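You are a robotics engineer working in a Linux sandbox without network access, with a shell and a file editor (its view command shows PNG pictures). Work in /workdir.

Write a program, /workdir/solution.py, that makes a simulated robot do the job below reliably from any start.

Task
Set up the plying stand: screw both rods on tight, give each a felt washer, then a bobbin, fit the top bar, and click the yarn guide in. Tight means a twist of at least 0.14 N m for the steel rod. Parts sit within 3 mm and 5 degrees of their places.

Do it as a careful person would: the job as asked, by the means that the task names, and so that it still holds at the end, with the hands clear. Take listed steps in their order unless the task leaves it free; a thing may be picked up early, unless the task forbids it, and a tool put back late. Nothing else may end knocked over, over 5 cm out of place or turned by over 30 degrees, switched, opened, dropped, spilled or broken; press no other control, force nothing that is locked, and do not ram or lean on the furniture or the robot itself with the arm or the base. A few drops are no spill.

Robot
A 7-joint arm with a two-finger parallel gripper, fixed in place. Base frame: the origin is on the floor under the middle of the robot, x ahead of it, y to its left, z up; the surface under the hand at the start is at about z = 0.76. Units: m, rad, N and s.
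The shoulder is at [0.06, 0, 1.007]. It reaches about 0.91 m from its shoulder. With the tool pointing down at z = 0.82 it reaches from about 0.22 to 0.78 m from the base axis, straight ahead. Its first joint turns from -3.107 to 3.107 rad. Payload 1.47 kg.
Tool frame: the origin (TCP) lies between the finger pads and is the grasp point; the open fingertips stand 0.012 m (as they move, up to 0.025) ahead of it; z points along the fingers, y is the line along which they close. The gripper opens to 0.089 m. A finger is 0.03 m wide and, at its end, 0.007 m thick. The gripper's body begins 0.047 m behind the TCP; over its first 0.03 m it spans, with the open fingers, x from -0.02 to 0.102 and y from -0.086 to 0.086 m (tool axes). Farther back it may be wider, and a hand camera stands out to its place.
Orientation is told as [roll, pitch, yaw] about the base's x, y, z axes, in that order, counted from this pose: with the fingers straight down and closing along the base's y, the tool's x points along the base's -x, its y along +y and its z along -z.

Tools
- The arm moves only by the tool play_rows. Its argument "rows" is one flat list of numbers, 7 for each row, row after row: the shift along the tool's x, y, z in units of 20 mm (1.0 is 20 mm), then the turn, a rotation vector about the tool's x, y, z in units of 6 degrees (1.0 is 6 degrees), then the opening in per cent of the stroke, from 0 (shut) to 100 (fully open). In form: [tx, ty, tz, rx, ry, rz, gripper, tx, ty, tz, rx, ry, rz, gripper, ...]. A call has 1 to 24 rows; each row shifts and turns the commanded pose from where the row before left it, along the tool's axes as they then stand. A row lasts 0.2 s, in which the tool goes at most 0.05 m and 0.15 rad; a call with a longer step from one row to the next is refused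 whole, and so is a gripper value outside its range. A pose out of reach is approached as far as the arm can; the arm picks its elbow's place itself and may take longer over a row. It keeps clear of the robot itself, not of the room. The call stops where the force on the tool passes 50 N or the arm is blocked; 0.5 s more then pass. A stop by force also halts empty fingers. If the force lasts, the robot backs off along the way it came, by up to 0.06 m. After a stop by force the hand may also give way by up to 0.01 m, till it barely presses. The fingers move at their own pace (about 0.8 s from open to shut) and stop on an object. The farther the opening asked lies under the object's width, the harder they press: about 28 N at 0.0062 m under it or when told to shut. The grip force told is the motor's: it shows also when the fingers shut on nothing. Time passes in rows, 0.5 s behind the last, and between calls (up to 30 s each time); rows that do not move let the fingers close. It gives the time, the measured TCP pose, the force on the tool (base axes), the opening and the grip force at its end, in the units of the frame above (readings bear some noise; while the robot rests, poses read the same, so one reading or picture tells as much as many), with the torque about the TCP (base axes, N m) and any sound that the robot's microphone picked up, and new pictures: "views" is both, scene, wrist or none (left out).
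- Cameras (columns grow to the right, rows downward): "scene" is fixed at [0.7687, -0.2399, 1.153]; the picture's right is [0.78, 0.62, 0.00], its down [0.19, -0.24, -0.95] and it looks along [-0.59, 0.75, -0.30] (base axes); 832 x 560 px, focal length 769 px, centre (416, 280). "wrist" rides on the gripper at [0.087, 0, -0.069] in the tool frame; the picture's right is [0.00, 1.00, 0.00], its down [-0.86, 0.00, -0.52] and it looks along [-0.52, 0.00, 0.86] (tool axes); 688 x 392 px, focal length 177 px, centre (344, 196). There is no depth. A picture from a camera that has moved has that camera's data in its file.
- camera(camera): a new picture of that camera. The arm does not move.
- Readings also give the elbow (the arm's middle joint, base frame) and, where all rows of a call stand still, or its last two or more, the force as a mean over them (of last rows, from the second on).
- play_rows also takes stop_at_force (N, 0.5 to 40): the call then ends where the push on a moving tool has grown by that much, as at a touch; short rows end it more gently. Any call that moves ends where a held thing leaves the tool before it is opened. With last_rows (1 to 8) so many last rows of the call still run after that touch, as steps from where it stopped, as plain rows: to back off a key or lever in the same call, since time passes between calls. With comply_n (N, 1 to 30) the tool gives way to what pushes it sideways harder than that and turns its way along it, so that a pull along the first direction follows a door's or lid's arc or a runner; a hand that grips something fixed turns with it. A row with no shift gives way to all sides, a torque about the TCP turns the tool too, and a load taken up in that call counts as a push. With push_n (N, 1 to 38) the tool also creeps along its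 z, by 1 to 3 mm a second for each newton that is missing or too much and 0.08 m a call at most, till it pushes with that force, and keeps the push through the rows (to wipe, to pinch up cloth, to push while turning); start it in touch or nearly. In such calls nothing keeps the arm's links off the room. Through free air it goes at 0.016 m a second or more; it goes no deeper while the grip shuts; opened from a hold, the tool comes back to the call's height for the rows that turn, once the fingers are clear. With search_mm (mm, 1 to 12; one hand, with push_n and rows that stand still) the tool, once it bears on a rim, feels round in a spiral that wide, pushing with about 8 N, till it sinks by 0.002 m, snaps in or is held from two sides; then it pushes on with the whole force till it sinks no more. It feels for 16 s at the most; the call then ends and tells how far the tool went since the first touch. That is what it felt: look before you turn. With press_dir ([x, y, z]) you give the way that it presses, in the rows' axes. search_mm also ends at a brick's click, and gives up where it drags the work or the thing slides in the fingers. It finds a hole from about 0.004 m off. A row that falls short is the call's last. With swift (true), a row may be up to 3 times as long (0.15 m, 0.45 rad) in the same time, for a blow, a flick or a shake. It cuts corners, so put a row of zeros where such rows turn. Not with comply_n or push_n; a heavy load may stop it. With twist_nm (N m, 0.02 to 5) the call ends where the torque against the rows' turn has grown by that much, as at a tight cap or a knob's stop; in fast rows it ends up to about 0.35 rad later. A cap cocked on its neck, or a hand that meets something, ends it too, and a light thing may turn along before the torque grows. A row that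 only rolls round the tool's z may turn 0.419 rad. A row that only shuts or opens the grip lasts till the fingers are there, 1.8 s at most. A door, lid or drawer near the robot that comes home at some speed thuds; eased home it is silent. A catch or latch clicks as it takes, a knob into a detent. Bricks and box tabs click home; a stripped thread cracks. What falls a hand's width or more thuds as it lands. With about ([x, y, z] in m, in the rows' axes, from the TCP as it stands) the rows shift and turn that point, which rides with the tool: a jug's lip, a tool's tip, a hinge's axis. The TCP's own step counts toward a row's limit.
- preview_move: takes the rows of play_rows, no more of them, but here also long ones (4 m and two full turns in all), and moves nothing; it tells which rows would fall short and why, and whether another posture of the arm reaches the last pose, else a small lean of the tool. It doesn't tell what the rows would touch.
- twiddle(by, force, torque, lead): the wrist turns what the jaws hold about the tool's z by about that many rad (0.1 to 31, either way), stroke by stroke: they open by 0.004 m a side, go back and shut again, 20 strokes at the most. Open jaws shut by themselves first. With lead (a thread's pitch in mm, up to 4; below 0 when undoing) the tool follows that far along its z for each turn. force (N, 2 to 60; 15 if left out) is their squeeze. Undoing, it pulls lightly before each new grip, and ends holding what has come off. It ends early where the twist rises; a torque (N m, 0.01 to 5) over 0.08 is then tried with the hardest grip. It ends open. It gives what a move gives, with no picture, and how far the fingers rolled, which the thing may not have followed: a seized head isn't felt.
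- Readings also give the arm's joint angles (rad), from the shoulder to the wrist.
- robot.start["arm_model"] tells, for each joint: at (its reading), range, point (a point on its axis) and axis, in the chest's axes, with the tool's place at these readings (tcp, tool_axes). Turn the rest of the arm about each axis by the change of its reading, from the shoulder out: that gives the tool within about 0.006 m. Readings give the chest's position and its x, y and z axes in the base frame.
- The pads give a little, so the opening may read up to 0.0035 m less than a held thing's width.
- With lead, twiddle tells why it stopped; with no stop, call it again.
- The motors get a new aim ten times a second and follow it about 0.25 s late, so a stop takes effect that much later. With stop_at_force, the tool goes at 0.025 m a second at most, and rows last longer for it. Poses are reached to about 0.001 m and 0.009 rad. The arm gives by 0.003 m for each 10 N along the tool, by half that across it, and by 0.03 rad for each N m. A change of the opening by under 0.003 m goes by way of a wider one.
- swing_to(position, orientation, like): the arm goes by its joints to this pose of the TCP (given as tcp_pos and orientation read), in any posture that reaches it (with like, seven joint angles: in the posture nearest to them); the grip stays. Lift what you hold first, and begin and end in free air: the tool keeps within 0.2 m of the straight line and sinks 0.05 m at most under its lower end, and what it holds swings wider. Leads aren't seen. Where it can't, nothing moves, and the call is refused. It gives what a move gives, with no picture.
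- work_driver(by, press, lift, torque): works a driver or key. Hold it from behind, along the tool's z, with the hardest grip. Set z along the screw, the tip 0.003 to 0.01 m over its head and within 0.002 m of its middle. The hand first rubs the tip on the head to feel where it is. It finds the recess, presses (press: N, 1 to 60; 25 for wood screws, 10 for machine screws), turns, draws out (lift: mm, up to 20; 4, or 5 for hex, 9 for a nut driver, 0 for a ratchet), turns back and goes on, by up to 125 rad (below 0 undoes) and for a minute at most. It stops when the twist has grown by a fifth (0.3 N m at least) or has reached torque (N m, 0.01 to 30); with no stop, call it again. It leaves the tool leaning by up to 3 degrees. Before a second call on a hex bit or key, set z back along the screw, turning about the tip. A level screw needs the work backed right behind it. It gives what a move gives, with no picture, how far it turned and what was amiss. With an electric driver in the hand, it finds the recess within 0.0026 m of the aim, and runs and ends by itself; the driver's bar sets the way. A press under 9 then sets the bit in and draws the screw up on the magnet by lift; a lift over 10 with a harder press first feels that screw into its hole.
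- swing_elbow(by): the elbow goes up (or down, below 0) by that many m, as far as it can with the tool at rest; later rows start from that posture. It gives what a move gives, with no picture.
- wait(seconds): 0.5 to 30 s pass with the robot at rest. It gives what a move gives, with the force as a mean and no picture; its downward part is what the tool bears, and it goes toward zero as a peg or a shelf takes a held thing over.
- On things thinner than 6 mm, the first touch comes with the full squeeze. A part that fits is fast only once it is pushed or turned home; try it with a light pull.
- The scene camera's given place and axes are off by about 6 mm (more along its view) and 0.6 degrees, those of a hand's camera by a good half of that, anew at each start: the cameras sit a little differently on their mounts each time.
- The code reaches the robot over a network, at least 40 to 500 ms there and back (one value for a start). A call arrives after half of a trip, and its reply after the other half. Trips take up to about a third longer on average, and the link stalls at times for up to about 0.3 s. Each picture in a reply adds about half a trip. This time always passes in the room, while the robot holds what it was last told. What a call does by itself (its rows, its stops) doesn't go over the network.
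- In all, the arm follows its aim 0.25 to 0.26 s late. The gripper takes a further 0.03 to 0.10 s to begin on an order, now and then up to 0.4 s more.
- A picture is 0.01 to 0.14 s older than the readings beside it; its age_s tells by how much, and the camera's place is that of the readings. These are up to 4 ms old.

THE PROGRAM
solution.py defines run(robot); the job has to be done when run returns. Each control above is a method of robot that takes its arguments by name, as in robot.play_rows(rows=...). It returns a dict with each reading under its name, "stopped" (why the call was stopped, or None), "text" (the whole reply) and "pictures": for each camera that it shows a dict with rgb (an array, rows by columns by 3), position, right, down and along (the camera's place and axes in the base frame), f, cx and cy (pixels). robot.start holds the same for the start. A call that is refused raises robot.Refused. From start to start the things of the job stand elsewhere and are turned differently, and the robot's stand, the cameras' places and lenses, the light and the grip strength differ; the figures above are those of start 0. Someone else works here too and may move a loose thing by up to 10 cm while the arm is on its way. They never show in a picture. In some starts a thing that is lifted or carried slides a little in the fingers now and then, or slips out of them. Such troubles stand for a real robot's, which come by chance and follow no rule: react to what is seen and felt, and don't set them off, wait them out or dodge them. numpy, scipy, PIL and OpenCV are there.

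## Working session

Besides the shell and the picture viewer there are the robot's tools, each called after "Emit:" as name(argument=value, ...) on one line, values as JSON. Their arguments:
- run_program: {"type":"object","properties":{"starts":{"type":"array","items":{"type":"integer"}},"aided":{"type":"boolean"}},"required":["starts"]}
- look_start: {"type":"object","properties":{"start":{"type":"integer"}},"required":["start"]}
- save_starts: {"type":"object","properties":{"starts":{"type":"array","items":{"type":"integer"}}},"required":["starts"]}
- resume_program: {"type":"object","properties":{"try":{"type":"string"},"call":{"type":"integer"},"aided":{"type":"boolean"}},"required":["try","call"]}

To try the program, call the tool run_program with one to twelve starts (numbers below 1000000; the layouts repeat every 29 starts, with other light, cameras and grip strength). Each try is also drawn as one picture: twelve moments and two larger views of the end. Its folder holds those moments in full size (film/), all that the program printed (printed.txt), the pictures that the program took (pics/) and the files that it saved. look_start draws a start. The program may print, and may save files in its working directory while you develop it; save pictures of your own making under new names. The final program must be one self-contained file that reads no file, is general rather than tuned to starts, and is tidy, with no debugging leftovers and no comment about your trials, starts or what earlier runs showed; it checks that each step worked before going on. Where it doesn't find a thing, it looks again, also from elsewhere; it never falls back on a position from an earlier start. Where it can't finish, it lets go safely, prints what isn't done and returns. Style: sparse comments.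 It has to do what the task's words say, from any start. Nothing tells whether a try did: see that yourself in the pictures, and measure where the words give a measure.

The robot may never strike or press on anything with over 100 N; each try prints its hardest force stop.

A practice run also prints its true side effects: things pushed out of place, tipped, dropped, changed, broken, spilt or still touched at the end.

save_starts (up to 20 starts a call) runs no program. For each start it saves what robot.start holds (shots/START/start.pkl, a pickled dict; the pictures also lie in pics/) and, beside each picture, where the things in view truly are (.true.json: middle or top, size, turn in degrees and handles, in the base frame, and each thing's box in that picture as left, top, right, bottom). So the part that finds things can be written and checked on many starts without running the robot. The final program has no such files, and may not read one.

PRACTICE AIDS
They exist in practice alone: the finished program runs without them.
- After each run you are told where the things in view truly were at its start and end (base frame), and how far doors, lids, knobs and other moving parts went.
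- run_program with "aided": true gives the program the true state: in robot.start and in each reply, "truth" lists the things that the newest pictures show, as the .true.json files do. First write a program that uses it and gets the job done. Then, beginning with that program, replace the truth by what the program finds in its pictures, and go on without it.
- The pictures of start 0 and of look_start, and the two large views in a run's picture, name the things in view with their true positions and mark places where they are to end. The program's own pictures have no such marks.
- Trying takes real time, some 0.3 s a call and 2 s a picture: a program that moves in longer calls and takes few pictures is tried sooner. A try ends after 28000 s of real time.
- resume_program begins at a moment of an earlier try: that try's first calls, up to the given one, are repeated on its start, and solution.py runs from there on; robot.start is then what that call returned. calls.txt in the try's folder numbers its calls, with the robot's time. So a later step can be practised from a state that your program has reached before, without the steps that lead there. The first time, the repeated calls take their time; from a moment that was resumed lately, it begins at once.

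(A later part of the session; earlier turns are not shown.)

```bash
cd /workdir && cat src/e2_job.py
```

```text
class Job(Handling):
    """The steps of setting up the stand."""

    def __init__(self, robot):
        super().__init__(robot)
        self.turned = Counter()

    def arc(self, poses, grasp, lift, without, limit):
        """The longest run of these headings that the hand can sweep clockwise, from its start."""
        runs, count = ndimage.label((self.merit(poses, grasp, lift, without) > 0.25) & (np.abs(HEADINGS) < limit))
        return max((poses[runs == run][::-1] for run in range(1, count + 1)), key=len, default=poses[:0])

    def shaft_arc(self, rod, hold):
        arc = self.arc(self.place_poses(hold, rod.goal, BASE_TOP + 0.005), SHAFT, 0.03, (rod,), 2.5)
        return arc if len(arc) and self.arm.kinematics.room(raised(self.door(arc), 0.07)) > 0.03 else arc[:0]

    def foot_arc(self, rod):
        return self.arc(self.place_poses(FOOT.hold, rod.goal, BASE_TOP), FOOT, FOOT.lift, (rod, self.scene.base), 2.9)

    @staticmethod
    def door(arc):
        """The pose of the arc in which the hand rises most easily."""
        return arc[np.abs(swivel(arc)).argmin()]

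    def sweep(self, grip, angle, sink=0.0, **options):
        """Turns the hand clockwise about the vertical through grip; gives the angle it went."""
        arm = self.arm
        start, wrist = arm.pose, arm.reply["joint angles"][6]
        upright = np.abs(start[4:]).max() < 0.02
        share = np.linspace(0, 1, 2 + int(abs(angle) / (0.13 if not upright else 0.4 if arm.opening else 0.26)))
        path = pose_for(arm.at(grip) - np.outer(share, sink * UP), grip, start[3] - angle * share, start[5], start[4])
        path[:, 4:] *= not upright
        arm.play(path, **options)
        turned = start[3] - arm.pose[3]
        return turned + TURN * np.round((arm.reply["joint angles"][6] - wrist - turned) / TURN)

    def start_thread(self, rod):
        """Sets the held rod on its stud and turns it till a light pull no longer lifts it."""
        arm, scene = self.arm, self.scene
        for attempt in range(4):
            arc = self.shaft_arc(rod, rod.local)
            if len(arc) < 10:
                raise Trouble("no room to turn the rod")
            for _ in range(2):
                self.present(rod.goal, arc[0, 3] - yaw_of(scene.base.local))
                if abs(self.lower(rod.goal, BASE_TOP - 0.015, 3) - STUD_TOP + 0.001) < 0.003:
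                    break
                scene.feel(STUD_TOP)
            if attempt > 1:
                arm.press(8)
            grip = apply(rod.local, SHAFT.height * UP)
            turned = self.sweep(grip, swivel(arc[0]) - swivel(arc[-1]), push_n=3, press_dir=arm.down)
            self.check_hold()
            if self.holds_fast():
                return turned
        raise Trouble("the rod's thread does not take")

    def holds_fast(self):
        """Whether a light pull fails to lift the held rod."""
        arm, start = self.arm, self.arm.pose[2]
        for _ in range(8):
            if not arm.shift(0.003 * UP, step=0.001, stop_at_force=7) or arm.reply["ft_force"][2] < -4.5:
                self.check_hold()
                return True
            if arm.pose[2] > start + 0.003:
                break
        return False

    def run_down(self, rod):
        """Spins the rod down by its shaft, stroke by stroke, till it bottoms."""
        arm = self.arm
        options = [(self.shaft_arc(rod, grasp.hold), grasp) for grasp in GRASPS["rod"]]
        arc, grasp = max(options, key=lambda option: len(option[0]) * (1 if option[1].tilt else 2))
        if len(arc) < 10:
            raise Trouble("no room to turn the rod")
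        self.grasp, door, angle = grasp, self.door(arc), swivel(arc[0]) - swivel(arc[-1])
        if np.linalg.norm(arm.pose[:3] - door[:3]) > 0.05:
            self.reach_round(rod, grasp, door)
        elif abs(door[5] - arm.pose[5]) > 0.05:
            self.sweep(grasp.point, swivel(arm.pose) - swivel(door))
            arm.play(between([arm.pose, door]))
        while self.turned[rod] < 9 * TURN:
            self.sweep(grasp.point, swivel(arm.pose) - swivel(arc[0]))
            arm.settle(arc[0])
            self.shut(rod)
            self.turned[rod] += self.sweep(grasp.point, angle, PITCH * angle / TURN, twist_nm=0.06)
            if arm.reply["stopped"] and self.turned[rod] > 5 * TURN:
                self.turned[rod] = np.inf
            arm.grip(grasp.opening)
        self.scene.jog(self.scene.base, 1)
        if arm.kinematics.room(raised(arm.pose, 0.07)) < 0.03:
            self.sweep(grasp.point, swivel(arm.pose) - swivel(door))

    def tighten(self, rod):
        """Twists the rod tight by its foot, where the fingers have leverage."""
        arm, scene = self.arm, self.scene
        arc = self.foot_arc(rod)
        if len(arc) < 3:
            raise Trouble("no room to reach the rod's foot")
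        arc = arc[max(0, (len(arc) - 10) // 2):][:10]
        self.grasp, best, firm = FOOT, 0, 0
        self.reach_round(rod, FOOT, arc[0])
        start, point = arm.pose, arm.at(FOOT.point)
        for _ in range(8):
            self.shut(rod)
            for _ in arc[1:]:
                self.sweep(FOOT.point, rad(5))
                twists = [arm.twist(point)]
                while np.mean(twists) > 0.9 * TIGHT and len(twists) < 5:
                    arm.rest()
                    twists.append(arm.twist(point))
                best, firm = max(best, np.mean(twists)), firm + (np.mean(twists) > 1.15 * TIGHT)
                if best > 1.3 * TIGHT or firm == 2:
                    break
            arm.grip(FOOT.opening)
            scene.jog(scene.base, 1)
            if best > 1.3 * TIGHT or firm == 2:
                return
            self.sweep(FOOT.point, wrap(arm.pose[3] - start[3]))
            arm.settle(start)
        if best < 0.8 * TIGHT:
            self.turned[rod] = 5 * TURN
            raise Trouble("the rod does not get tight")
        if best < TIGHT:
            print(f"A rod is as tight as the grip allows, but the twist at rest read only {best:.2f} N m.")

    def fit_rod(self, rod):
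        if rod.holder is not self.scene.base:
            if rod.holder is not HAND:
                self.pick(rod, lambda grasp: min(1, len(self.shaft_arc(rod, grasp.hold)) / 24))
            self.turned[rod] = self.start_thread(rod)
            self.release(rod.goal)
        if self.turned[rod] < 9 * TURN:
            self.run_down(rod)
        self.tighten(rod)

    def check_seat(self, part):
        """Looks at the part just let go; gives how far it stands over its seat."""
        scene = self.scene
        scene.loosen(part, (0, 0, 3), (1.5, 1.5, 0))
        scene.look()
        if not scene.sees(part):
            part.holder = part.local = None
            raise Trouble(f"the {part.kind} is not in its place")
        proud = scene.frame(part)[2, 3] - part.goal.height
        scene.seat(part, part.goal)
        return proud

    def fit_round(self, part, end):
        """Threads a washer or a bobbin onto a rod; end is its height where the fingers let go."""
        rods = [rod for rod in self.scene.of_kind("rod") if rod.goal.at == part.goal.at]

        def options(grasp, hold):
            poses = self.place_poses(hold, part.goal, end)
            return poses, self.merit(poses, grasp, ROD_TOP + 0.02 - end, (part, *rods))

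        if part.holder is not self.scene.base:
            self.fit(part, part.goal, end, options)
            self.release(part.goal)
        return self.check_seat(part)

    def fit_washer(self, washer):
        self.fit_round(washer, ROD_TOP - 0.06)

    def fit_bobbin(self, bobbin):
        if self.fit_round(bobbin, bobbin.goal.height - 0.002) > 0.003:
            raise Trouble("the bobbin does not sit down")

    def fit_bar(self, bar):
        def options(grasp, hold):
            rolls = rad([0, -3, 3, -6, 6, -9, 9])
            poses = self.place_poses(hold, bar.goal, ROD_SHOULDER, rad([[0], [180]]), rolls)
            return poses, self.merit(poses, grasp, 0.04, (bar,)) * 0.1 ** np.tile(np.abs(rolls) / 0.15, 2)

        self.fit(bar, bar.goal, ROD_SHOULDER - 0.002, options)
        self.release(bar.goal)
        if self.check_seat(bar) > 0.0025:
            raise Trouble("the bar does not sit down")

    def fit_guide(self, guide):
        arm, seat = self.arm, guide.goal

        def options(grasp, hold):
            poses = self.place_poses(hold, seat, seat.height, rad([-90, 90]))
            return poses, np.tanh(3 * self.merit(poses, grasp, 0.055 if self.scene.held else 0.07, (guide,)))

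        if guide.holder is seat.holder and arm.clicked:
            return
        self.fit(guide, seat, seat.height - 0.002, options)
        if not arm.clicked:
            arm.press(12)
        if not arm.clicked:
            self.scene.slide(0)
            raise Trouble("the guide does not click")
        self.release(seat)

    def plan(self):
        """Gives each part its goal, and lists what is to be done: a name, the step and its part."""
        scene, base = self.scene, self.scene.base
        rods, washers, bobbins, (bar,), (guide,) = map(scene.of_kind, ("rod", "washer", "bobbin", "bar", "guide"))
        for part in (*bobbins, bar):
            part.home = Seat(None, part.local[:2, 3], TABLE, TABLE)
        for rod, stud in zip(rods, STUDS):
            rod.goal = Seat(base, stud, BASE_TOP, STUD_TOP)
        studs = [rod.goal for rod in sorted(rods, key=lambda rod: len(self.foot_arc(rod)))]
        rods.sort(key=lambda rod: np.linalg.norm(scene.frame(rod)[:2, 3] - SHOULDER))
        for stud, rod, washer, bobbin in zip(studs, rods, washers, bobbins):
            rod.goal = stud
            washer.goal = Seat(base, stud.at, FOOT_TOP, ROD_TOP)
            bobbin.goal = Seat(base, stud.at, FOOT_TOP + 0.006, ROD_TOP)
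        bar.goal = Seat(base, np.mean(STUDS, axis=0), ROD_SHOULDER, ROD_TOP)
        guide.goal = Seat(base, SOCKET, BASE_TOP - 0.014, BASE_TOP)
        return [*[("a rod", self.fit_rod, rod) for rod in rods],
                *[("a felt washer", self.fit_washer, washer) for washer in washers],
                *[("a bobbin", self.fit_bobbin, bobbin) for bobbin in bobbins],
                ("the top bar", self.fit_bar, bar), ("the yarn guide", self.fit_guide, guide)]

    def attempt(self, step, part):
        if part.lying or part.holder is HAND and self.grasp.lean:
            self.stand_up(part)
        step(part)


def run(robot):
    job = Job(robot)
    left = [("the whole stand",)]
    try:
        job.survey([part for part in job.scene.parts if part.holder is None])
        left, failures = job.plan(), 0
        while left and failures < 9:
            name, step, part = left[0]
            try:
                if failures:
                    job.recover(part, failures)
                job.attempt(step, part)
                left, failures = left[1:], 0
            except (Trouble, robot.Refused) as trouble:
                print(f"Trouble with {name}: {trouble}.")
                failures += 1
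    except Exception as error:
        print(f"Giving up: {error}.")
    for ending in (job.put_back, job.let_go, job.withdraw):
        try:
            ending()
        except Exception as error:
            print(f"Trouble in leaving the work: {error}.")
    print("Not done: " + ", ".join(name for name, *_ in left) if left else "The plying stand is set up.")
```

```bash
cd /workdir && cat src/d1_view.py src/d2_tracker.py
```

```text
# Mixes of red, green and blue that fall off from the inside of a thing to its outside.
CUES = {
    "wood": [(1, 0, -1)],
    "brass": [(0, 1, -1)],
    "dull": [(0, 0, -1)],
    "red": [(1, -1, 0)],
    "purple": [(0, -1, 1)],
    "pale": [(0, 0.6, 0), (0, 1, -1)],
    "bright": [(0.3, 0.3, 0)],
    "steel": [(0, 0, 0.6), (-0.3, 0, 0)],
    "dark": [(-0.5, -0.5, 0)],
}


def sample(image, pixels):
    x, y = np.moveaxis(np.clip(pixels, -1e4, 1e4).astype(np.float32), -1, 0)
    return cv2.remap(image, x, y, cv2.INTER_LINEAR) if x.size else x


class View:
    """A picture; mount is the correction (shift and turn) to its camera's given place."""

    def __init__(self, picture, mount=np.zeros(6)):
        image = picture["rgb"].astype(np.float32)
        flat = image[::4, ::4].reshape(-1, 3)
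        light = flat.mean(1)
        grey = flat[(np.ptp(flat, axis=1) < 0.22 * light) & (light > 30) & (light < 200)]
        self.image = image * (grey.mean() / grey.mean(0) if len(grey) > 100 else np.float32(1))
        self.free = np.pad(np.ones(np.subtract(image.shape[:2], 8), np.uint8), 4)
        self.given = np.column_stack([picture["right"], picture["down"], picture["along"]]), picture["position"]
        self.focus, self.centre = picture["f"], np.array([picture["cx"], picture["cy"]]) - 0.5
        self.adjust(mount)

    def adjust(self, mount):
        axes, place = self.given
        self.axes, self.eye = axes @ Rotation.from_rotvec(mount[3:]).as_matrix(), place + axes @ mount[:3]

    def project(self, points):
        local = (points - self.eye) @ self.axes
        return self.centre + self.focus * local[..., :2] / np.maximum(local[..., 2:], 1e-3)

    def cast(self, pixels, height):
        """Where the rays through these pixels meet the level at this height."""
        rays = np.column_stack([(pixels - self.centre) / self.focus, np.ones(len(pixels))]) @ self.axes.T
        return self.eye + rays * (height - self.eye[2]) / np.minimum(rays[:, 2:], -1e-3)

    def mask_hand(self, tool, gap):
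        left, right, body = hand_pieces(gap)[:3]
        for piece in (left, right, body + (0.003, 0, 0.005)):
            points = apply(tool, piece)
            corners = self.project(points[(points - self.eye) @ self.axes[:, 2] > 0.015])
            cv2.fillConvexPoly(self.free, cv2.convexHull(corners.round().astype(np.int32)), 0)

    def shows(self, points):
        return sample(self.free, self.project(points)[None])[0] > 0

    def crossings(self, pixels, normals, cue, reach):
        """The colour steps within reach along each normal: their offsets and strengths."""
        steps = np.arange(-round(2 * reach) - 2, round(2 * reach) + 3) / 2
        line = pixels[:, None] + steps[:, None] * normals[:, None]
        aside = normals[:, None, ::-1] * (1, -1)
        colours = sum(sample(self.image, line + k * aside) for k in (-1, 0, 1)) / 3
        fall = -2 * ndimage.gaussian_filter1d(colours, 1.2, axis=1, order=1, mode="nearest")
        fall = (fall @ np.transpose(CUES[cue])).max(-1)
        before, here, after = fall[:, :-2], fall[:, 1:-1], fall[:, 2:]
        peak = (here >= before) & (here > after) & (here > 3)
        offsets = steps[1:-1] + 0.25 * (before - after) / np.minimum(before - 2 * here + after, -1e-6) * peak
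        return offsets, peak * here ** 2 / (here ** 2 + 8 ** 2)

    def proposals(self, faces, around, span):
        """Likely places (x, y, yaw) of some level faces, from their rims in a view from straight above."""
        rims = [face.rim()[:2] for face in faces]
        cell = 0.003
        size = int(max(np.linalg.norm(points, axis=1).max() for points, _ in rims) / cell) + 2
        ticks = np.arange(-span - size * cell, span + size * cell, cell)
        grid = np.stack(np.broadcast_arrays(around[0] + ticks, around[1] + ticks[:, None], TABLE + faces[0].high), -1)
        pixels = self.project(grid)
        yaws = [0.0] if faces[0].radius else rad(np.arange(0, 180 * len(faces), 4))
        scores = np.zeros((len(yaws), len(ticks) - 2 * size, len(ticks) - 2 * size), np.float32)
        for face, (points, normals) in zip(faces, rims):
            plan = sample(self.image @ np.float32(CUES[face.cue][0]), pixels)
            slope = np.dstack([ndimage.gaussian_filter(plan, 1.2, order=order) for order in ((0, 1), (1, 0))])
            slope *= sample(cv2.erode(self.free, np.ones((5, 5))), pixels)[..., None]
            slope /= -np.linalg.norm(slope, axis=2, keepdims=True) - 4
            for score, yaw in zip(scores, yaws):
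                pattern = np.zeros((2 * size + 1, 2 * size + 1, 2), np.float32)
                column, row = (points @ spin(yaw).T / cell).round().astype(int).T + size
                pattern[row, column] = normals @ spin(yaw).T
                score += cv2.matchTemplate(slope, pattern, cv2.TM_CCORR) / len(points) / len(faces)
        best, turn = scores.max(0), scores.argmax(0)
        peaks = np.argwhere((best == ndimage.maximum_filter(best, 9)) & (best > 0.25))
        return [(*grid[row + size, column + size, :2], yaws[turn[row, column]])
                for row, column in sorted(peaks, key=lambda peak: -best[tuple(peak)])]


class Tracker:
    """A Kalman filter for the camera's mounting and the parts' places, fed by edges in pictures.

    Each has six entries in the state, a shift and a turn, in the axes of what holds it.
    """

    def __init__(self, arm, parts):
        self.arm, self.parts = arm, parts
        self.mount = np.zeros(6)
        self.spread = np.zeros((6 * len(parts) + 6,) * 2)
        self.spread[:6, :6] = np.diag([0.003] * 3 + [0.006] * 3) ** 2

    def frame(self, part):
        if part is None or part is HAND:
            return np.eye(4) if part is None else self.arm.tool
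        return self.frame(part.holder) @ part.local

    def root(self, part):
        return part if part.holder in (None, HAND) else self.root(part.holder)

    def family(self, body):
        return [part for part in self.parts if self.root(part) is body]

    def placed(self):
        return [part for part in self.parts if self.root(part).local is not None]

    def slot(self, part):
        first = 6 * self.parts.index(part) + 6
        return slice(first, first + 6)

    def state(self):
        return self.mount, self.spread.copy(), [(part.holder, part.local, part.askew) for part in self.parts]

    def restore(self, state):
        self.mount, self.spread = state[0], state[1].copy()
        for part, place in zip(self.parts, state[2]):
            part.holder, part.local, part.askew = place

    def set_place(self, part, local, shift, turn, pivot=0.0):
        part.local = local
        self.spread[self.slot(part)] = self.spread[:, self.slot(part)] = 0
        self.loosen(part, shift, turn, pivot)

    def loosen(self, part, shift, turn, pivot=0.0):
        """Adds doubt in mm, and in degrees about a point on the part's axis: along the room's
        axes for a loose part, else along its own."""
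        axes = part.local[:3, :3] if part.holder else np.eye(3)
        modes = np.block([[axes, np.cross(axes.T, -pivot * part.local[:3, 2]).T], [0 * axes, axes]])
        modes *= np.r_[np.multiply(shift, 0.001), rad(turn)]
        self.spread[self.slot(part), self.slot(part)] += modes @ modes.T

    def nudge(self, step):
        self.mount = self.mount + step[:6]
        for part in self.placed():
            shift, turn = step[self.slot(part)].reshape(2, 3)
            part.local = part.local.copy()
            part.local[:3, 3] += shift
            part.local[:3, :3] = Rotation.from_rotvec(turn).as_matrix() @ part.local[:3, :3]

    def gradient(self, part, points, ways):
        """How the state moves these points of the part along these directions."""
        rows = np.zeros((len(points), len(self.spread)))
        while part not in (None, HAND):
            axes = self.frame(part.holder)[:3, :3]
            lever = points - self.frame(part)[:3, 3]
            rows[:, self.slot(part)] = np.hstack([ways @ axes, np.cross(lever, ways) @ axes])
            part = part.holder
        return rows

    def measure(self, part, height):
        """Takes in that the part's underside is at this height."""
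        origin = self.frame(part)[:3, 3]
        row = self.gradient(part, origin[None], UP[None])[0]
        gain = self.spread @ row / (row @ self.spread @ row + 0.0005 ** 2)
        self.spread -= np.outer(gain, row @ self.spread)
        self.nudge(gain * (height - origin[2]))

    def marks(self, view, parts):
        """For each solid, the pixels of its edges in view, their normals, gradients and weights."""
        view.adjust(self.mount)
        owners, rows = [], []
        for part in parts:
            frame = self.frame(part)
            for solid in (solid for solid in part.solids if solid.cue):
                owners.append((part, solid))
                rows.append(solid.outline(apply(np.linalg.inv(frame), view.eye)) @ frame[:3, :3].T)
                rows[-1][:, 0] += frame[:3, 3]
        index = np.repeat(np.arange(len(rows)), [len(group) for group in rows])
        points, tangents, outward = np.vstack(rows).transpose(1, 0, 2)
        pixels = view.project(points)
        shown = view.shows(points)
        for part in self.placed():
            back = np.linalg.inv(self.frame(part))
            for solid in (solid for solid in part.solids if solid.high > solid.low):
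                own = np.array([p is part and s is solid for p, s in owners])[index]
                shown[shown] = own[shown] | ~solid.hides(apply(back, view.eye), apply(back, points[shown]))
        along = view.project(points + tangents / 10) - pixels
        length = np.linalg.norm(along, axis=1) + 1e-9
        normals = along[:, ::-1] * (1, -1) / length[:, None]
        normals *= np.sign(np.sum(normals * (view.project(points + outward / 1000) - pixels), axis=1))[:, None]
        local = (points - view.eye) @ view.axes
        pull = np.column_stack([view.focus * normals, -np.sum(normals * (pixels - view.centre), axis=1)])
        pull /= local[:, 2:]
        marks = []
        for number, (part, solid) in enumerate(owners):
            mine = shown & (index == number)
            if 10 * length[mine].sum() > 8:
                gradient = self.gradient(part, points[mine], pull[mine] @ view.axes.T)
                gradient[:, :6] = -np.hstack([pull[mine], np.cross(local[mine], pull[mine])])
                marks.append((part, solid, pixels[mine], normals[mine], gradient, np.minimum(1, 10 * length[mine] / 3)))
        return marks

    def fit(self, view, parts):
        """Moves the estimate onto the picture's edges. Gives the share of the outline that was
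        found, how much of the outline is in view, and the move's square in standard deviations."""
        size, total, narrowing = len(self.spread), np.zeros(len(self.spread)), 1.5
        for _ in range(3):
            marks = self.marks(view, parts) if parts else []
            if not marks:
                return 0.0, 0.0, 0.0
            # Each solid may also look a little swollen or shifted in one picture.
            slack = [np.column_stack([np.full(len(normals), 1.5 if part.holder is HAND else 0.3), 0.12 * normals])
                     for part, _, _, normals, *_ in marks]
            rows = np.hstack([np.vstack([mark[4] for mark in marks]), linalg.block_diag(*slack)])
            prior = linalg.block_diag(self.spread, np.eye(3 * len(marks)))
            doubt = np.sqrt(np.sum(rows @ prior * rows, axis=1)).clip(0, 8)
            reach = 2.5 + 2 * narrowing * doubt.max()
            found = [view.crossings(pixels, normals, solid.cue, reach) for _, solid, pixels, normals, *_ in marks]
            offsets, strengths = (np.vstack(half) for half in zip(*found))
            weights = np.concatenate([mark[5] for mark in marks])
            start = np.r_[total, np.zeros(3 * len(marks))]
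            step = np.zeros(len(prior))
            for _ in range(4):
                width = np.maximum(0.8, narrowing * doubt)
                narrowing *= 0.72
                trust = strengths * np.exp(-0.5 * ((offsets - (rows @ step)[:, None]) / width[:, None]) ** 2)
                offset, trust = offsets[np.arange(len(rows)), trust.argmax(1)], trust.max(1)
                weighted = rows.T * weights * trust / (0.5 * width) ** 2
                posterior = np.linalg.solve(np.eye(len(prior)) + prior @ weighted @ rows, prior)
                step = posterior @ weighted @ (offset + rows @ start) - start
            self.nudge(step[:size])
            total += step[:size]
        self.spread = (posterior + posterior.T)[:size, :size] / 2
        ends = np.cumsum([0] + [len(mark[5]) for mark in marks[:-1]])
        amounts = np.add.reduceat(weights, ends)
        share = np.average(np.add.reduceat(weights * trust, ends) / amounts, weights=amounts ** 0.5)
        return share, amounts.sum(), total @ (weighted @ (offset - rows @ step))[:size]

    def fit_all(self, views, parts):
        shares, amounts, strains = np.transpose([self.fit(view, parts) for view in views])
        return shares @ amounts / (amounts.sum() + 1e-9), amounts.sum(), strains.sum()

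    def trial(self, views, parts):
        state = self.state()
        result = self.fit_all(views, parts)
        self.restore(state)
        return result
```

```bash
cd /workdir && cat src/d3_scene.py; cat dev/hook.py; cat dev/build.sh; ls runs | tail -30; ls dev
```

```text
PLAY_MM = {"rod": 0.2, "washer": 1.0, "bobbin": 0.7, "bar": 0.4, "guide": 0.4}
SWAY_DEGREES = {"rod": (0.2, 0.25, 0), "washer": (0.3, 0.3, 0), "bobbin": (0.3, 0.5, 0),
                "bar": (0.3, 0.6, 0.3), "guide": (0.5, 0.5, 0)}
SEEN = 0.45


def in_reach(points):
    return np.abs(np.linalg.norm(np.asarray(points)[..., :2] - SHOULDER, axis=-1) - 0.54) < 0.33


def work_bearing(start):
    """The direction of the job: where the first pictures show purple yarn and red felt."""
    yarn, felt = [], []
    for view in map(View, start["pictures"].values()):
        red, green, blue = cv2.split(cv2.blur(view.image, (5, 5)))
        for points, mask in ((yarn, np.minimum(red, blue) > 1.5 * green + 12), (felt, red > green + blue + 60)):
            cast = view.cast(np.argwhere(mask)[:, ::-1], TABLE + 0.04)
            points.extend(cast[in_reach(cast)])
    middles = [np.mean(points, axis=0) for points in (yarn, felt) if points]
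    return bearing(np.mean(middles or [start["tcp_pos"]], axis=0))


class Scene(Tracker):
    """Where the parts are, as far as the hand camera has shown it."""

    def __init__(self, robot, arm):
        self.robot, self.view, self.gripped = robot, None, None
        self.base, self.board = Part("base"), Part("board")
        stock = [("rod", (-0.03, 0.06), 0.018, 0.031), ("rod", (0.03, 0.06), 0.018, 0.031),
                 ("washer", (-0.0345, 0), 0.026, 0.031), ("washer", (0.0345, 0), 0.026, 0.031),
                 ("guide", (0, -0.06), 0.004, 0.018)]
        stock = [Part(kind, home=Seat(self.board, at, TABLE + z, TABLE + entry)) for kind, at, z, entry in stock]
        super().__init__(arm, [self.board, self.base, Part("bobbin"), Part("bobbin"), Part("bar"), *stock])
        for part in stock:
            self.seat(part, part.home)

    @property
    def held(self):
        return next((part for part in self.parts if part.holder is HAND), None)

    def of_kind(self, kind):
        return [part for part in self.parts if part.kind == kind]

    def bodies(self):
        return [part for part in self.placed() if part.holder is None]

    def spot(self, seat, height):
        return np.r_[apply(self.frame(seat.holder), (*seat.at, 0))[:2], height]

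    def covers(self, part, point):
        """Whether the point lies in the part's footprint."""
        local, solid = apply(np.linalg.inv(self.frame(part)), point), part.solids[0]
        return np.all(np.abs(local[:2]) < np.add(solid.half, solid.radius))

    def under(self, point):
        return [body for body in (self.base, self.board) if self.covers(body, point)]

    def ground(self, point):
        return TABLE + max((body.solids[0].high for body in self.under(point)), default=0)

    def blocks(self, without=()):
        blocks = []
        for part in (part for part in self.placed() if part not in without and part.holder is not HAND):
            frame = self.frame(part)
            for solid in (solid for solid in part.solids if solid.high > solid.low):
                ends = apply(frame, [(*solid.at, solid.low), (*solid.at, solid.high)])
                shape = (0, (solid.radius, (solid.high - solid.low) / 2)) if part.lying else (solid.radius, solid.half)
                blocks.append(block(ends.mean(0), ends[:, 2].max() + part.lying * solid.radius, *shape, yaw_of(frame)))
        return blocks

    def seat(self, part, seat, yaw=0.0, doubt=0.0):
        part.holder, part.askew, play = seat.holder, False, PLAY_MM[part.kind] + doubt
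        self.set_place(part, placement(*seat.at, seat.height - TABLE * bool(seat.holder), yaw),
                       (play, play, 0.2 + doubt), (2 * doubt, 2 * doubt, 0))

    def stand(self, part, local, askew=False):
        part.holder, part.askew = None, askew
        self.set_place(part, local, (0, 0, 0), (0, 0, 0))
        self.jog(part, 5 if askew else 3)

    def jog(self, body, mm):
        """Allows for a loose body having shifted and turned."""
        turn = 1.5 if body.lying else 0 if body.solids[0].radius else 0.8
        self.loosen(body, mm * np.array([1, 1, body.askew]), mm * np.array([2 * body.askew, 2 * body.askew, turn]),
                    body.height / 2)

    def take(self, part, height):
        frame = self.frame(part)
        grip = apply(np.linalg.inv(self.arm.tool) @ frame, height * UP) * (1, 0, 1)
        self.gripped = hold_for(grip, self.arm.pose[5] - lean_of(frame, self.arm.pose[3]), height), height
        part.holder = HAND
        self.slide(0, 1)

    def slide(self, by, doubt=2.0):
        """Takes the held part to have slid down so far since it was gripped."""
        (local, height), part = self.gripped, self.held
        vague = 3 if part.askew else 1
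        self.set_place(part, local @ placement(0, 0, -by), (0.5 * vague, 0.3, 0.6 * doubt ** 2),
                       np.multiply(SWAY_DEGREES[part.kind], doubt * vague), height)

    def hang(self, by):
        """Takes the held part to be gripped so much nearer to its top from now on."""
        local, height = self.gripped
        self.gripped = local @ placement(0, 0, -by), height + by
        self.slide(0)

    def shake(self, doubt):
        """Allows for the held part having shifted a little in the fingers."""
        self.loosen(self.held, np.multiply((0.2, 0, 1.2), doubt),
                    np.multiply(SWAY_DEGREES[self.held.kind], doubt), self.gripped[1])

    def feel(self, height):
        """Takes in that the held part's underside was felt at this height."""
        if abs(self.frame(self.held)[2, 3] - height) > 0.003:
            self.slide((self.arm.tool @ self.gripped[0])[2, 3] - height)
        self.measure(self.held, height)

    def snap(self):
        self.view = View(self.robot.camera(camera="wrist")["pictures"]["wrist"], self.mount)
        self.view.mask_hand(self.arm.tool, self.arm.gap)
        return self.view

    def guesses(self, part, views, around, span, lying=False):
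        """The frames in which the pictures suggest that the part rests."""
        faces, places = part.faces(lying), []
        for view in views:
            view.adjust(self.mount)
            for x, y, yaw in list(filter(in_reach, view.proposals(faces, around, span)))[:4 if part.home else 3]:
                pixel = view.project(np.array([[x, y, TABLE + faces[0].high]]))
                for ground in (BASE_TOP, TABLE + self.board.height, TABLE) if part.home else (TABLE,):
                    point = view.cast(pixel, ground + faces[0].high)[0]
                    if ground == TABLE or abs(self.ground(point) - ground) < 0.001:
                        break
                if all(np.hypot(*(point[:2] - other[:2])) > 0.008 or abs(np.sin(yaw - other[3])) > 0.1
                       for other in places):
                    places.append((*point[:2], ground, yaw))
        turns = (0, np.pi) if part.kind in ("base", "board") or part.kind == "guide" and lying else (0,)
        return [part.resting(*place[:3], place[3] + turn, lying) for place in places for turn in turns]

    def overlaps(self, part):
        """Whether the part is where its twin is, or before the work begins, any other body."""
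        rivals = self.of_kind(part.kind) if part.home else self.bodies()
        return any(self.covers(other, apply(self.frame(part), height * UP)) for height in (0, part.height / 2)
                   for other in rivals if other is not part and other in self.placed())

    def wrong_yarn(self, part, views):
        """Whether the place where the part should show purple yarn has another colour."""
        colours = [sample(view.image, (pixels - 3 * normals)[None])[0] for view in views
                   for _, solid, pixels, normals, *_ in self.marks(view, [part]) if solid.cue == "purple"]
        red, green, blue = np.vstack([*colours, np.zeros((0, 3))]).T
        return np.sum(np.minimum(red, blue) > 1.15 * green + 3) < 0.2 * len(red)

    def locate(self, part, changes, views, least):
        """Adopts the change that fits the pictures best, if one fits better than least."""
        before, best = self.state(), (least, None)
        for change in changes:
            change()
            if not self.overlaps(part):
                share, amount, _ = self.fit_all(views, self.family(part) or [part])
                if share * amount / (amount + 10) > best[0] and not self.wrong_yarn(part, views):
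                    best = share * amount / (amount + 10), self.state()
            self.restore(before)
        self.restore(best[1] or before)
        return best[1] is not None

    def seek(self, part, views, around, least):
        """Searches for a part; once the work has begun it may have fallen, or be on a seat."""
        fallen = part.home is not None
        changes = [partial(self.seat, part, seat, 0, 1.5) for seat in (part.home, part.goal) if seat and seat.holder]
        changes += [partial(self.stand, part, local, fallen and part.kind not in LYING_SOLIDS)
                    for local in self.guesses(part, views, around, 0.5)]
        if fallen and part.kind in LYING_SOLIDS:
            changes += [partial(self.stand, part, local, True)
                        for local in self.guesses(part, views, around, 0.5, lying=True)]
        found = self.locate(part, changes, views, least)
        if found and part.lying:
            x, y, _ = apply(part.local, part.height / 2 * UP)
            propped = [part.resting(x, y, TABLE + rise, yaw_of(part.local), True, lean)
                       for rise in (0.005, 0.015, 0.025, 0.035) for lean in rad([-18, -9, 0, 9])]
            changes = [partial(self.stand, part, local, True) for local in (part.local, *propped)]
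            self.locate(part, changes, views, least)
        if found and part.askew:
            middle, shell = apply(part.local, part.height / 2 * UP), part.shell()
            level = part.resting(*middle[:2], self.ground(middle), yaw_of(part.local), part.lying)
            if np.abs(apply(level, shell) - apply(part.local, shell))[:, 2].max() < 0.005:
                self.stand(part, level)
        return found

    def account(self, views, around, parts):
        """Checks these parts against the pictures and seeks the strays; gives those not found."""
        missing = []
        for part in parts:
            share = self.trial(views, self.family(part) or [part])[0] if part in self.placed() else 0
            if share < 0.6 and not self.seek(part, views, around, max(SEEN, share + 0.1)) and share < SEEN:
                missing.append(part)
        return missing

    def explain(self, body, changes, good):
        """Where the body's fit to the picture is not good, adopts a change that clearly betters it."""
        def judged():
            share, amount, strain = self.trial([self.view], self.family(body))
            return share - 0.015 * strain, share, amount, self.state()

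        score, share, amount, before = judged()
        best = score + 0.04, share, amount, before
        for change in changes if amount > 15 and score < good else ():
            change()
            best = max(best, judged(), key=lambda result: result[0])
            self.restore(before)
        self.restore(best[3])
        return best[1], amount

    def look(self):
        """Brings the estimate up to a new picture."""
        view, shown, moved = self.snap(), [], None
        for body in self.bodies():
            self.jog(body, 0.2)
            share, amount = self.explain(body, [partial(self.jog, body, 3)], 0.72)
            doubtful = share < 0.6 and amount > 30 and not body.lying
            guesses = self.guesses(body, [view], body.local[:2, 3], 0.12) if doubtful else []
            changes = [partial(self.stand, body, local) for local in guesses]
            if self.locate(body, changes, [view], max(0.55, share + 0.15)):
                moved = body
            elif share > 0.3:
                shown += self.family(body)
        if self.held:
            # How far a rod has slid hardly shows from above; that is left to touch.
            slides = [0] if self.held.kind == "rod" else np.arange(0, 0.025, 0.004)
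            self.explain(self.held, [partial(self.slide, by) for by in slides], 0.55)
            shown.append(self.held)
        self.fit(view, shown)
        if moved:
            raise Trouble(f"the {moved.kind} has been moved")

    def sees(self, part):
        return self.trial([self.view], self.family(part) or [part])[0] > 0.35

    def misses(self, part):
        """Whether the part ought to show in the last picture and does not."""
        share, amount, _ = self.trial([self.view], self.family(part) or [part])
        return amount > 15 and share < 0.3


import pickle as _pickle, traceback as _tb, sys as _sys, time as _time
_NAMES = dict(base='plying stand base', rod='steel rod', washer='felt washer', bobbin='plying bobbin', bar='top bar', guide='yarn guide', board='parts board')
class _Spy:
    def __init__(s, robot):
        s.r, s.log, s.start, s.Refused, s.job, s.n, s.truth = robot, [], robot.start, robot.Refused, None, 0, None
        s.lines = open('trace.txt', 'w'); s.note('start', {}, robot.start)
    def dump(s):
        sc = s.job.scene; ix = lambda h: h if h is None or h is HAND else sc.parts.index(h)
        return sc.mount, sc.spread.astype('f4'), [(ix(q.holder), q.local, q.askew) for q in sc.parts]
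    def note(s, name, kw, d):
        stack = [f.name for f in _tb.extract_stack()[:-2] if f.name not in ('run', '_run', '<module>', 'call', 'play', 'wrapped', 'look2', 'snap') and 'solution' in f.filename]
        e = {k: v for k, v in d.items() if k != 'pictures'}; e.update(call=name, n=s.n, stack=stack, kw={k: v for k, v in kw.items() if k != 'rows'})
        if s.job: e['pose'] = s.job.arm.pose; e['gap'] = s.job.arm.gap; e['opening'] = s.job.arm.opening
        for cam, p in (d.get('pictures') or {}).items():
            p = dict(p); p['png'] = cv2.imencode('.png', p.pop('rgb'))[1]; e['picture' if cam == 'wrist' and name == 'camera' else cam] = p
            if s.job: e['state'] = s.dump()
            s.truth = d.get('truth')
        s.log.append(e)
        if 'tcp_pos' in d:
            known = ('time', 'tcp_pos', 'orientation', 'ft_', 'finger_gap', 'gripper_force', 'joint', 'elbow', 'chest', 'mean f')
            extra = [l[:70] for l in d['text'].split('\n') if l and not l.startswith(known)]
            print(s.n, '>'.join(stack[-3:]), 't%.0f' % d['time'], d['tcp_pos'], d['orientation'], 'F', d['ft_force'], d['ft_torque'][2], 'gap', d['finger_gap'], 'q', d['joint angles'][2], d['joint angles'][3], d['joint angles'][6], *extra, file=s.lines, flush=True)
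        else: print(s.n, '>'.join(stack[-3:]), name, file=s.lines, flush=True)
        s.n += 1
    def __getattr__(s, name):
        def call(**kw):
            try: d = getattr(s.r, name)(**kw)
            except s.r.Refused as e:
                print(s.n, 'REFUSED', name, e, file=s.lines, flush=True); s.n += 1; raise
            s.note(name, kw, d); return d
        return call
_run, _init, _print, _look = run, Job.__init__, print, Scene.look
def _one_thread():
    import ctypes
    cv2.setNumThreads(1)
        lib = ctypes.CDLL(path)
        for n in ('scipy_openblas_set_num_threads64_', 'scipy_openblas_set_num_threads', 'openblas_set_num_threads64_', 'openblas_set_num_threads'):
            if hasattr(lib, n): getattr(lib, n)(1)
def run(robot):
    _one_thread(); t0, c0 = _time.time(), _time.process_time()
    spy = _Spy(robot)
    def init(self, r): _init(self, r); spy.job = self
    def say(*a, **k):
        if 'file' in k: return _print(*a, **k)
        _print('   ##', *a, file=spy.lines, flush=True)
        if not str(a[0]).startswith('  '): _print(*a)
    def look2(sc):
        before = sc.held.local if sc.held else None
        try: _look(sc)
        finally:
            spy.log[-1]['after'] = spy.dump(); out = []
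            for p in sc.placed():
                c = apply(sc.frame(p), (0, 0, dict(base=.019, board=.015).get(p.kind, p.height/2)))
                if p is sc.held or p is sc.base and np.linalg.norm(c-sc.arm.pose[:3]) < .25 or np.linalg.norm((c-sc.arm.pose[:3])[:2]) < .03:
                    ts = [t for t in spy.truth or [] if t['name'] == _NAMES[p.kind]]
                    out += [p.kind+'H'*(p is sc.held), '%.2f' % sc.trial([sc.view], [p])[0]]
                    if ts: out.append(str((1000*min((c-t['centre'] for t in ts), key=np.linalg.norm)).round(1)))
                    if p is sc.held: out.append('moved %s' % (1000*(p.local-before)[:3, 3]).round(1))
            say('  ', *out)
    Job.__init__ = init; Scene.look = look2; globals()['print'] = say
    try: _run(spy)
    except Exception: say(_tb.format_exc()[-900:])
    finally: say('  wall %.0f cpu %.0f' % (_time.time()-t0, _time.process_time()-c0)); _pickle.dump(spy.log, open('log.pkl', 'wb'))
#!/bin/sh
cd /workdir
case "$1" in
 spy) cat src/[a-e]*.py dev/hook.py > solution.py;;
 final) cat src/[a-e]*.py > solution.py;;
esac
python3 -m py_compile solution.py
028_start38
029_start11
029_start14
029_start26
029_start3
029_start6
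030_start11
030_start19
030_start22
030_start26
031_start0
031_start1
031_start2
031_start4
031_start5
031_start7
031_start8
031_start9
032_start212
032_start213
032_start214
032_start215
032_start216
032_start217
032_start218
032_start219
032_start220
032_start221
032_start222
032_start223
basemoves.py
build.sh
calib.py
data.py
det1.py
dropcache.py
dropcache0.pkl
dropcache1.pkl
dropeval.py
drops.pkl
dropset.py
dropshow.py
e1.py
e2.py
e3.py
e4.py
e5.py
e6.py
e7.py
ed.py
fake.py
falls.py
feas.py
feas2.py
feas3.py
feas4.py
feas5.py
g1.py
gmerit.py
gyaw.py
held.py
heldeval.py
heldset.py
hook.py
last.sh
lay.py
lib.py
looks.py
lying.pkl
lyingeval.py
lyingset.py
m0.py
m1.py
m2.py
margins.py
moves.py
ov.py
plan_all.py
q3.py
rect.py
replay1.py
ringpics.py
rl.py
rodslides.py
sil.py
slides.py
strip.py
tight.py
tile.py
tr.py
truth.py
truthscene.py
x_drop.py
x_drop2.py
x_drop3.py
x_tight.py
x_tip.py
```

```bash
cd /workdir && ls runs/032_start215 && cat runs/032_start215/printed.txt && head -c 1500 runs/032_start215/calls.txt && for s in 214 218 219 220 223; do echo == $s; cat runs/032_start$s/printed.txt; done; cat dev/falls.py; cat dev/slides.py
```

```text
calls.txt
film
film.png
pics
printed.txt
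solution.py
Trouble with a bobbin: the bobbin has slipped.
Trouble with a bobbin: the bobbin has slipped.
Trouble with a bobbin: the bobbin has slipped.
Trouble with a bobbin: the bobbin has slipped.
The plying stand is set up.
1 1.8 s swing_to
2 1.8 s camera
3 4.2 s swing_to
4 4.2 s camera
5 6.7 s swing_to
6 6.7 s camera
7 26.1 s play_rows
8 26.9 s swing_to
9 26.9 s camera
10 28.2 s swing_to
11 32.0 s play_rows
12 32.0 s camera
13 33.5 s play_rows
14 34.8 s play_rows
15 34.9 s camera
16 37.8 s play_rows
17 43.1 s play_rows
18 45.9 s play_rows
19 46.6 s play_rows
20 47.4 s swing_to
21 47.5 s camera
22 49.0 s swing_to
23 50.7 s play_rows
24 51.5 s play_rows
25 51.5 s camera
26 53.0 s swing_to
27 54.1 s play_rows
28 55.1 s play_rows
29 60.5 s play_rows
30 63.9 s play_rows
31 65.0 s play_rows
32 66.3 s play_rows
33 68.2 s play_rows
34 73.2 s play_rows
35 74.3 s play_rows
36 76.4 s play_rows
37 77.2 s swing_to
38 78.3 s play_rows
39 82.7 s play_rows
40 83.8 s play_rows
41 87.0 s play_rows
42 87.7 s swing_to
43 88.9 s play_rows
44 93.2 s play_rows
45 94.8 s play_rows
46 98.0 s play_rows
47 98.7 s swing_to
48 99.9 s play_rows
49 104.2 s play_rows
50 105.2 s play_rows
51 108.3 s play_rows
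52 109.1 s swing_to
53 110.2 s play_rows
54 114.6 s play_rows
55 115.9 s play_rows
56 119.1 s play_rows
57 119.8 s swing_to
58 121.0 s play_rows
59 125.8 s play_rows
60 126.7 s play_rows
61 129.8 s play_rows
62 130.6 s swing_to
63 131.8 s play_rows
64 136.1 s play_rows
65 137.2 s play_rows
66 140.4 s play_rows
67 141.2 s swing_to
68 142.3 s play_rows
69 146.0 s play_rows
70 147.1 s play_rows
71 148.7 s play_rows
72 151.2 s play_rows
73 152.0 s swing_to
74 152.0 s camera
75 153.4 s swing_to
76 158.2 s play_rows
77 158.2 s == 214
Trouble with a bobbin: the bobbin has slipped.
Trouble with a bobbin: the bobbin has slipped.
Trouble with a bobbin: no way to take the bobbin to its place.
Trouble with a bobbin: no way to take the bobbin to its place.
Trouble with a bobbin: no way to take the bobbin to its place.
Trouble with a bobbin: no way to take the bobbin to its place.
Trouble with a bobbin: no way to take the bobbin to its place.
Trouble with a bobbin: no way to take the bobbin to its place.
Trouble with a bobbin: no way to take the bobbin to its place.
Not done: a bobbin, a bobbin, the top bar, the yarn guide
== 218
Trouble with a bobbin: the bobbin has slipped.
Trouble with a bobbin: the bobbin has slipped.
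The plying stand is set up.
== 219
Trouble with the top bar: the bar has slipped.
The plying stand is set up.
== 220
Trouble with a bobbin: the bobbin has slipped.
Trouble with a bobbin: no way to take the bobbin to its place.
Trouble with a bobbin: no way to take the bobbin to its place.
Trouble with a bobbin: no way to take the bobbin to its place.
Trouble with a bobbin: no way to take the bobbin to its place.
Trouble with a bobbin: no way to take the bobbin to its place.
Trouble with a bobbin: no way to take the bobbin to its place.
Trouble with a bobbin: no way to take the bobbin to its place.
Trouble with a bobbin: no way to take the bobbin to its place.
Not done: a bobbin, a bobbin, the top bar, the yarn guide
== 223
Trouble with a bobbin: the bobbin has slipped.
The plying stand is set up.
import sys,pickle,glob,numpy as np
for d in sorted(sum([glob.glob(f'/workdir/runs/{p}*') for p in sys.argv[1:]],[])):
    try: L=pickle.load(open(d+'/log.pkl','rb'))
    except Exception: continue
    out=[]; prev=None
    for e in L:
        if 'tcp_pos' not in e: continue
        if prev is not None and e.get('opening')==0 and prev['finger_gap']>.003 and (e['finger_gap']>prev['finger_gap']+.008 or 'left the tool' in e['text']):
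            out.append('%s w%.0f z%.3f>%.3f %s'%('REAL' if 'left the tool' in e['text'] else 'own',1000*prev['finger_gap'],prev['tcp_pos'][2],e['tcp_pos'][2],'thud'*('thud' in e['text'])))
        prev=e
    if out: print(d[-12:],' | '.join(out))
"""For each look at a held part: the true slide since the last look, and the as-is and best scores."""
import sys; sys.path[:0]=['/workdir/dev']
from rl import *
k,n=map(int,sys.argv[1:3])
for i,run in enumerate(sorted(sum([glob.glob(f'/workdir/runs/{p}*') for p in sys.argv[3:]],[]))):
    if i%n!=k: continue
    L,P=load(run[14:]); g=None
    for d in P:
        if 'after' not in d: continue
        sc=scene(d); h=sc.held
        if not h or h.kind=='rod': continue
        if d['stack'][-2]=='pick': g=h.local.copy()
        sc.gripped=(g,dict(guide=.0815,bobbin=.096,bar=.009,washer=.003)[h.kind]); e0=err(sc,h,d)
        if e0 is None: continue
        v=sc.snap(); st=sc.state(); share,amt,strain=sc.fit(v,[h]); e1=err(sc,h,d); sc.restore(st); s0=share-.015*strain
        if s0>=.72 and e0[2]<2.5: continue
        res=[]
        for by in np.arange(0,.025,.004):
            sc.slide(by); r=sc.fit(v,[h]); res.append((r[0]-.015*r[2],by,err(sc,h,d))); sc.restore(st)
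        b=max(res,key=lambda r:r[0])
        if b[0]-s0>.03 or abs(e0[2])>2.5: print(run[-12:],d['n'],h.kind,'before',e0[2],'as-is %.2f (%.2f)'%(s0,share),e1,'gain %.2f by %d'%(b[0]-s0,1000*b[1]),b[2],flush=True)
```

```bash
cd /workdir && dev/build.sh spy
```

```text
(no output)
```

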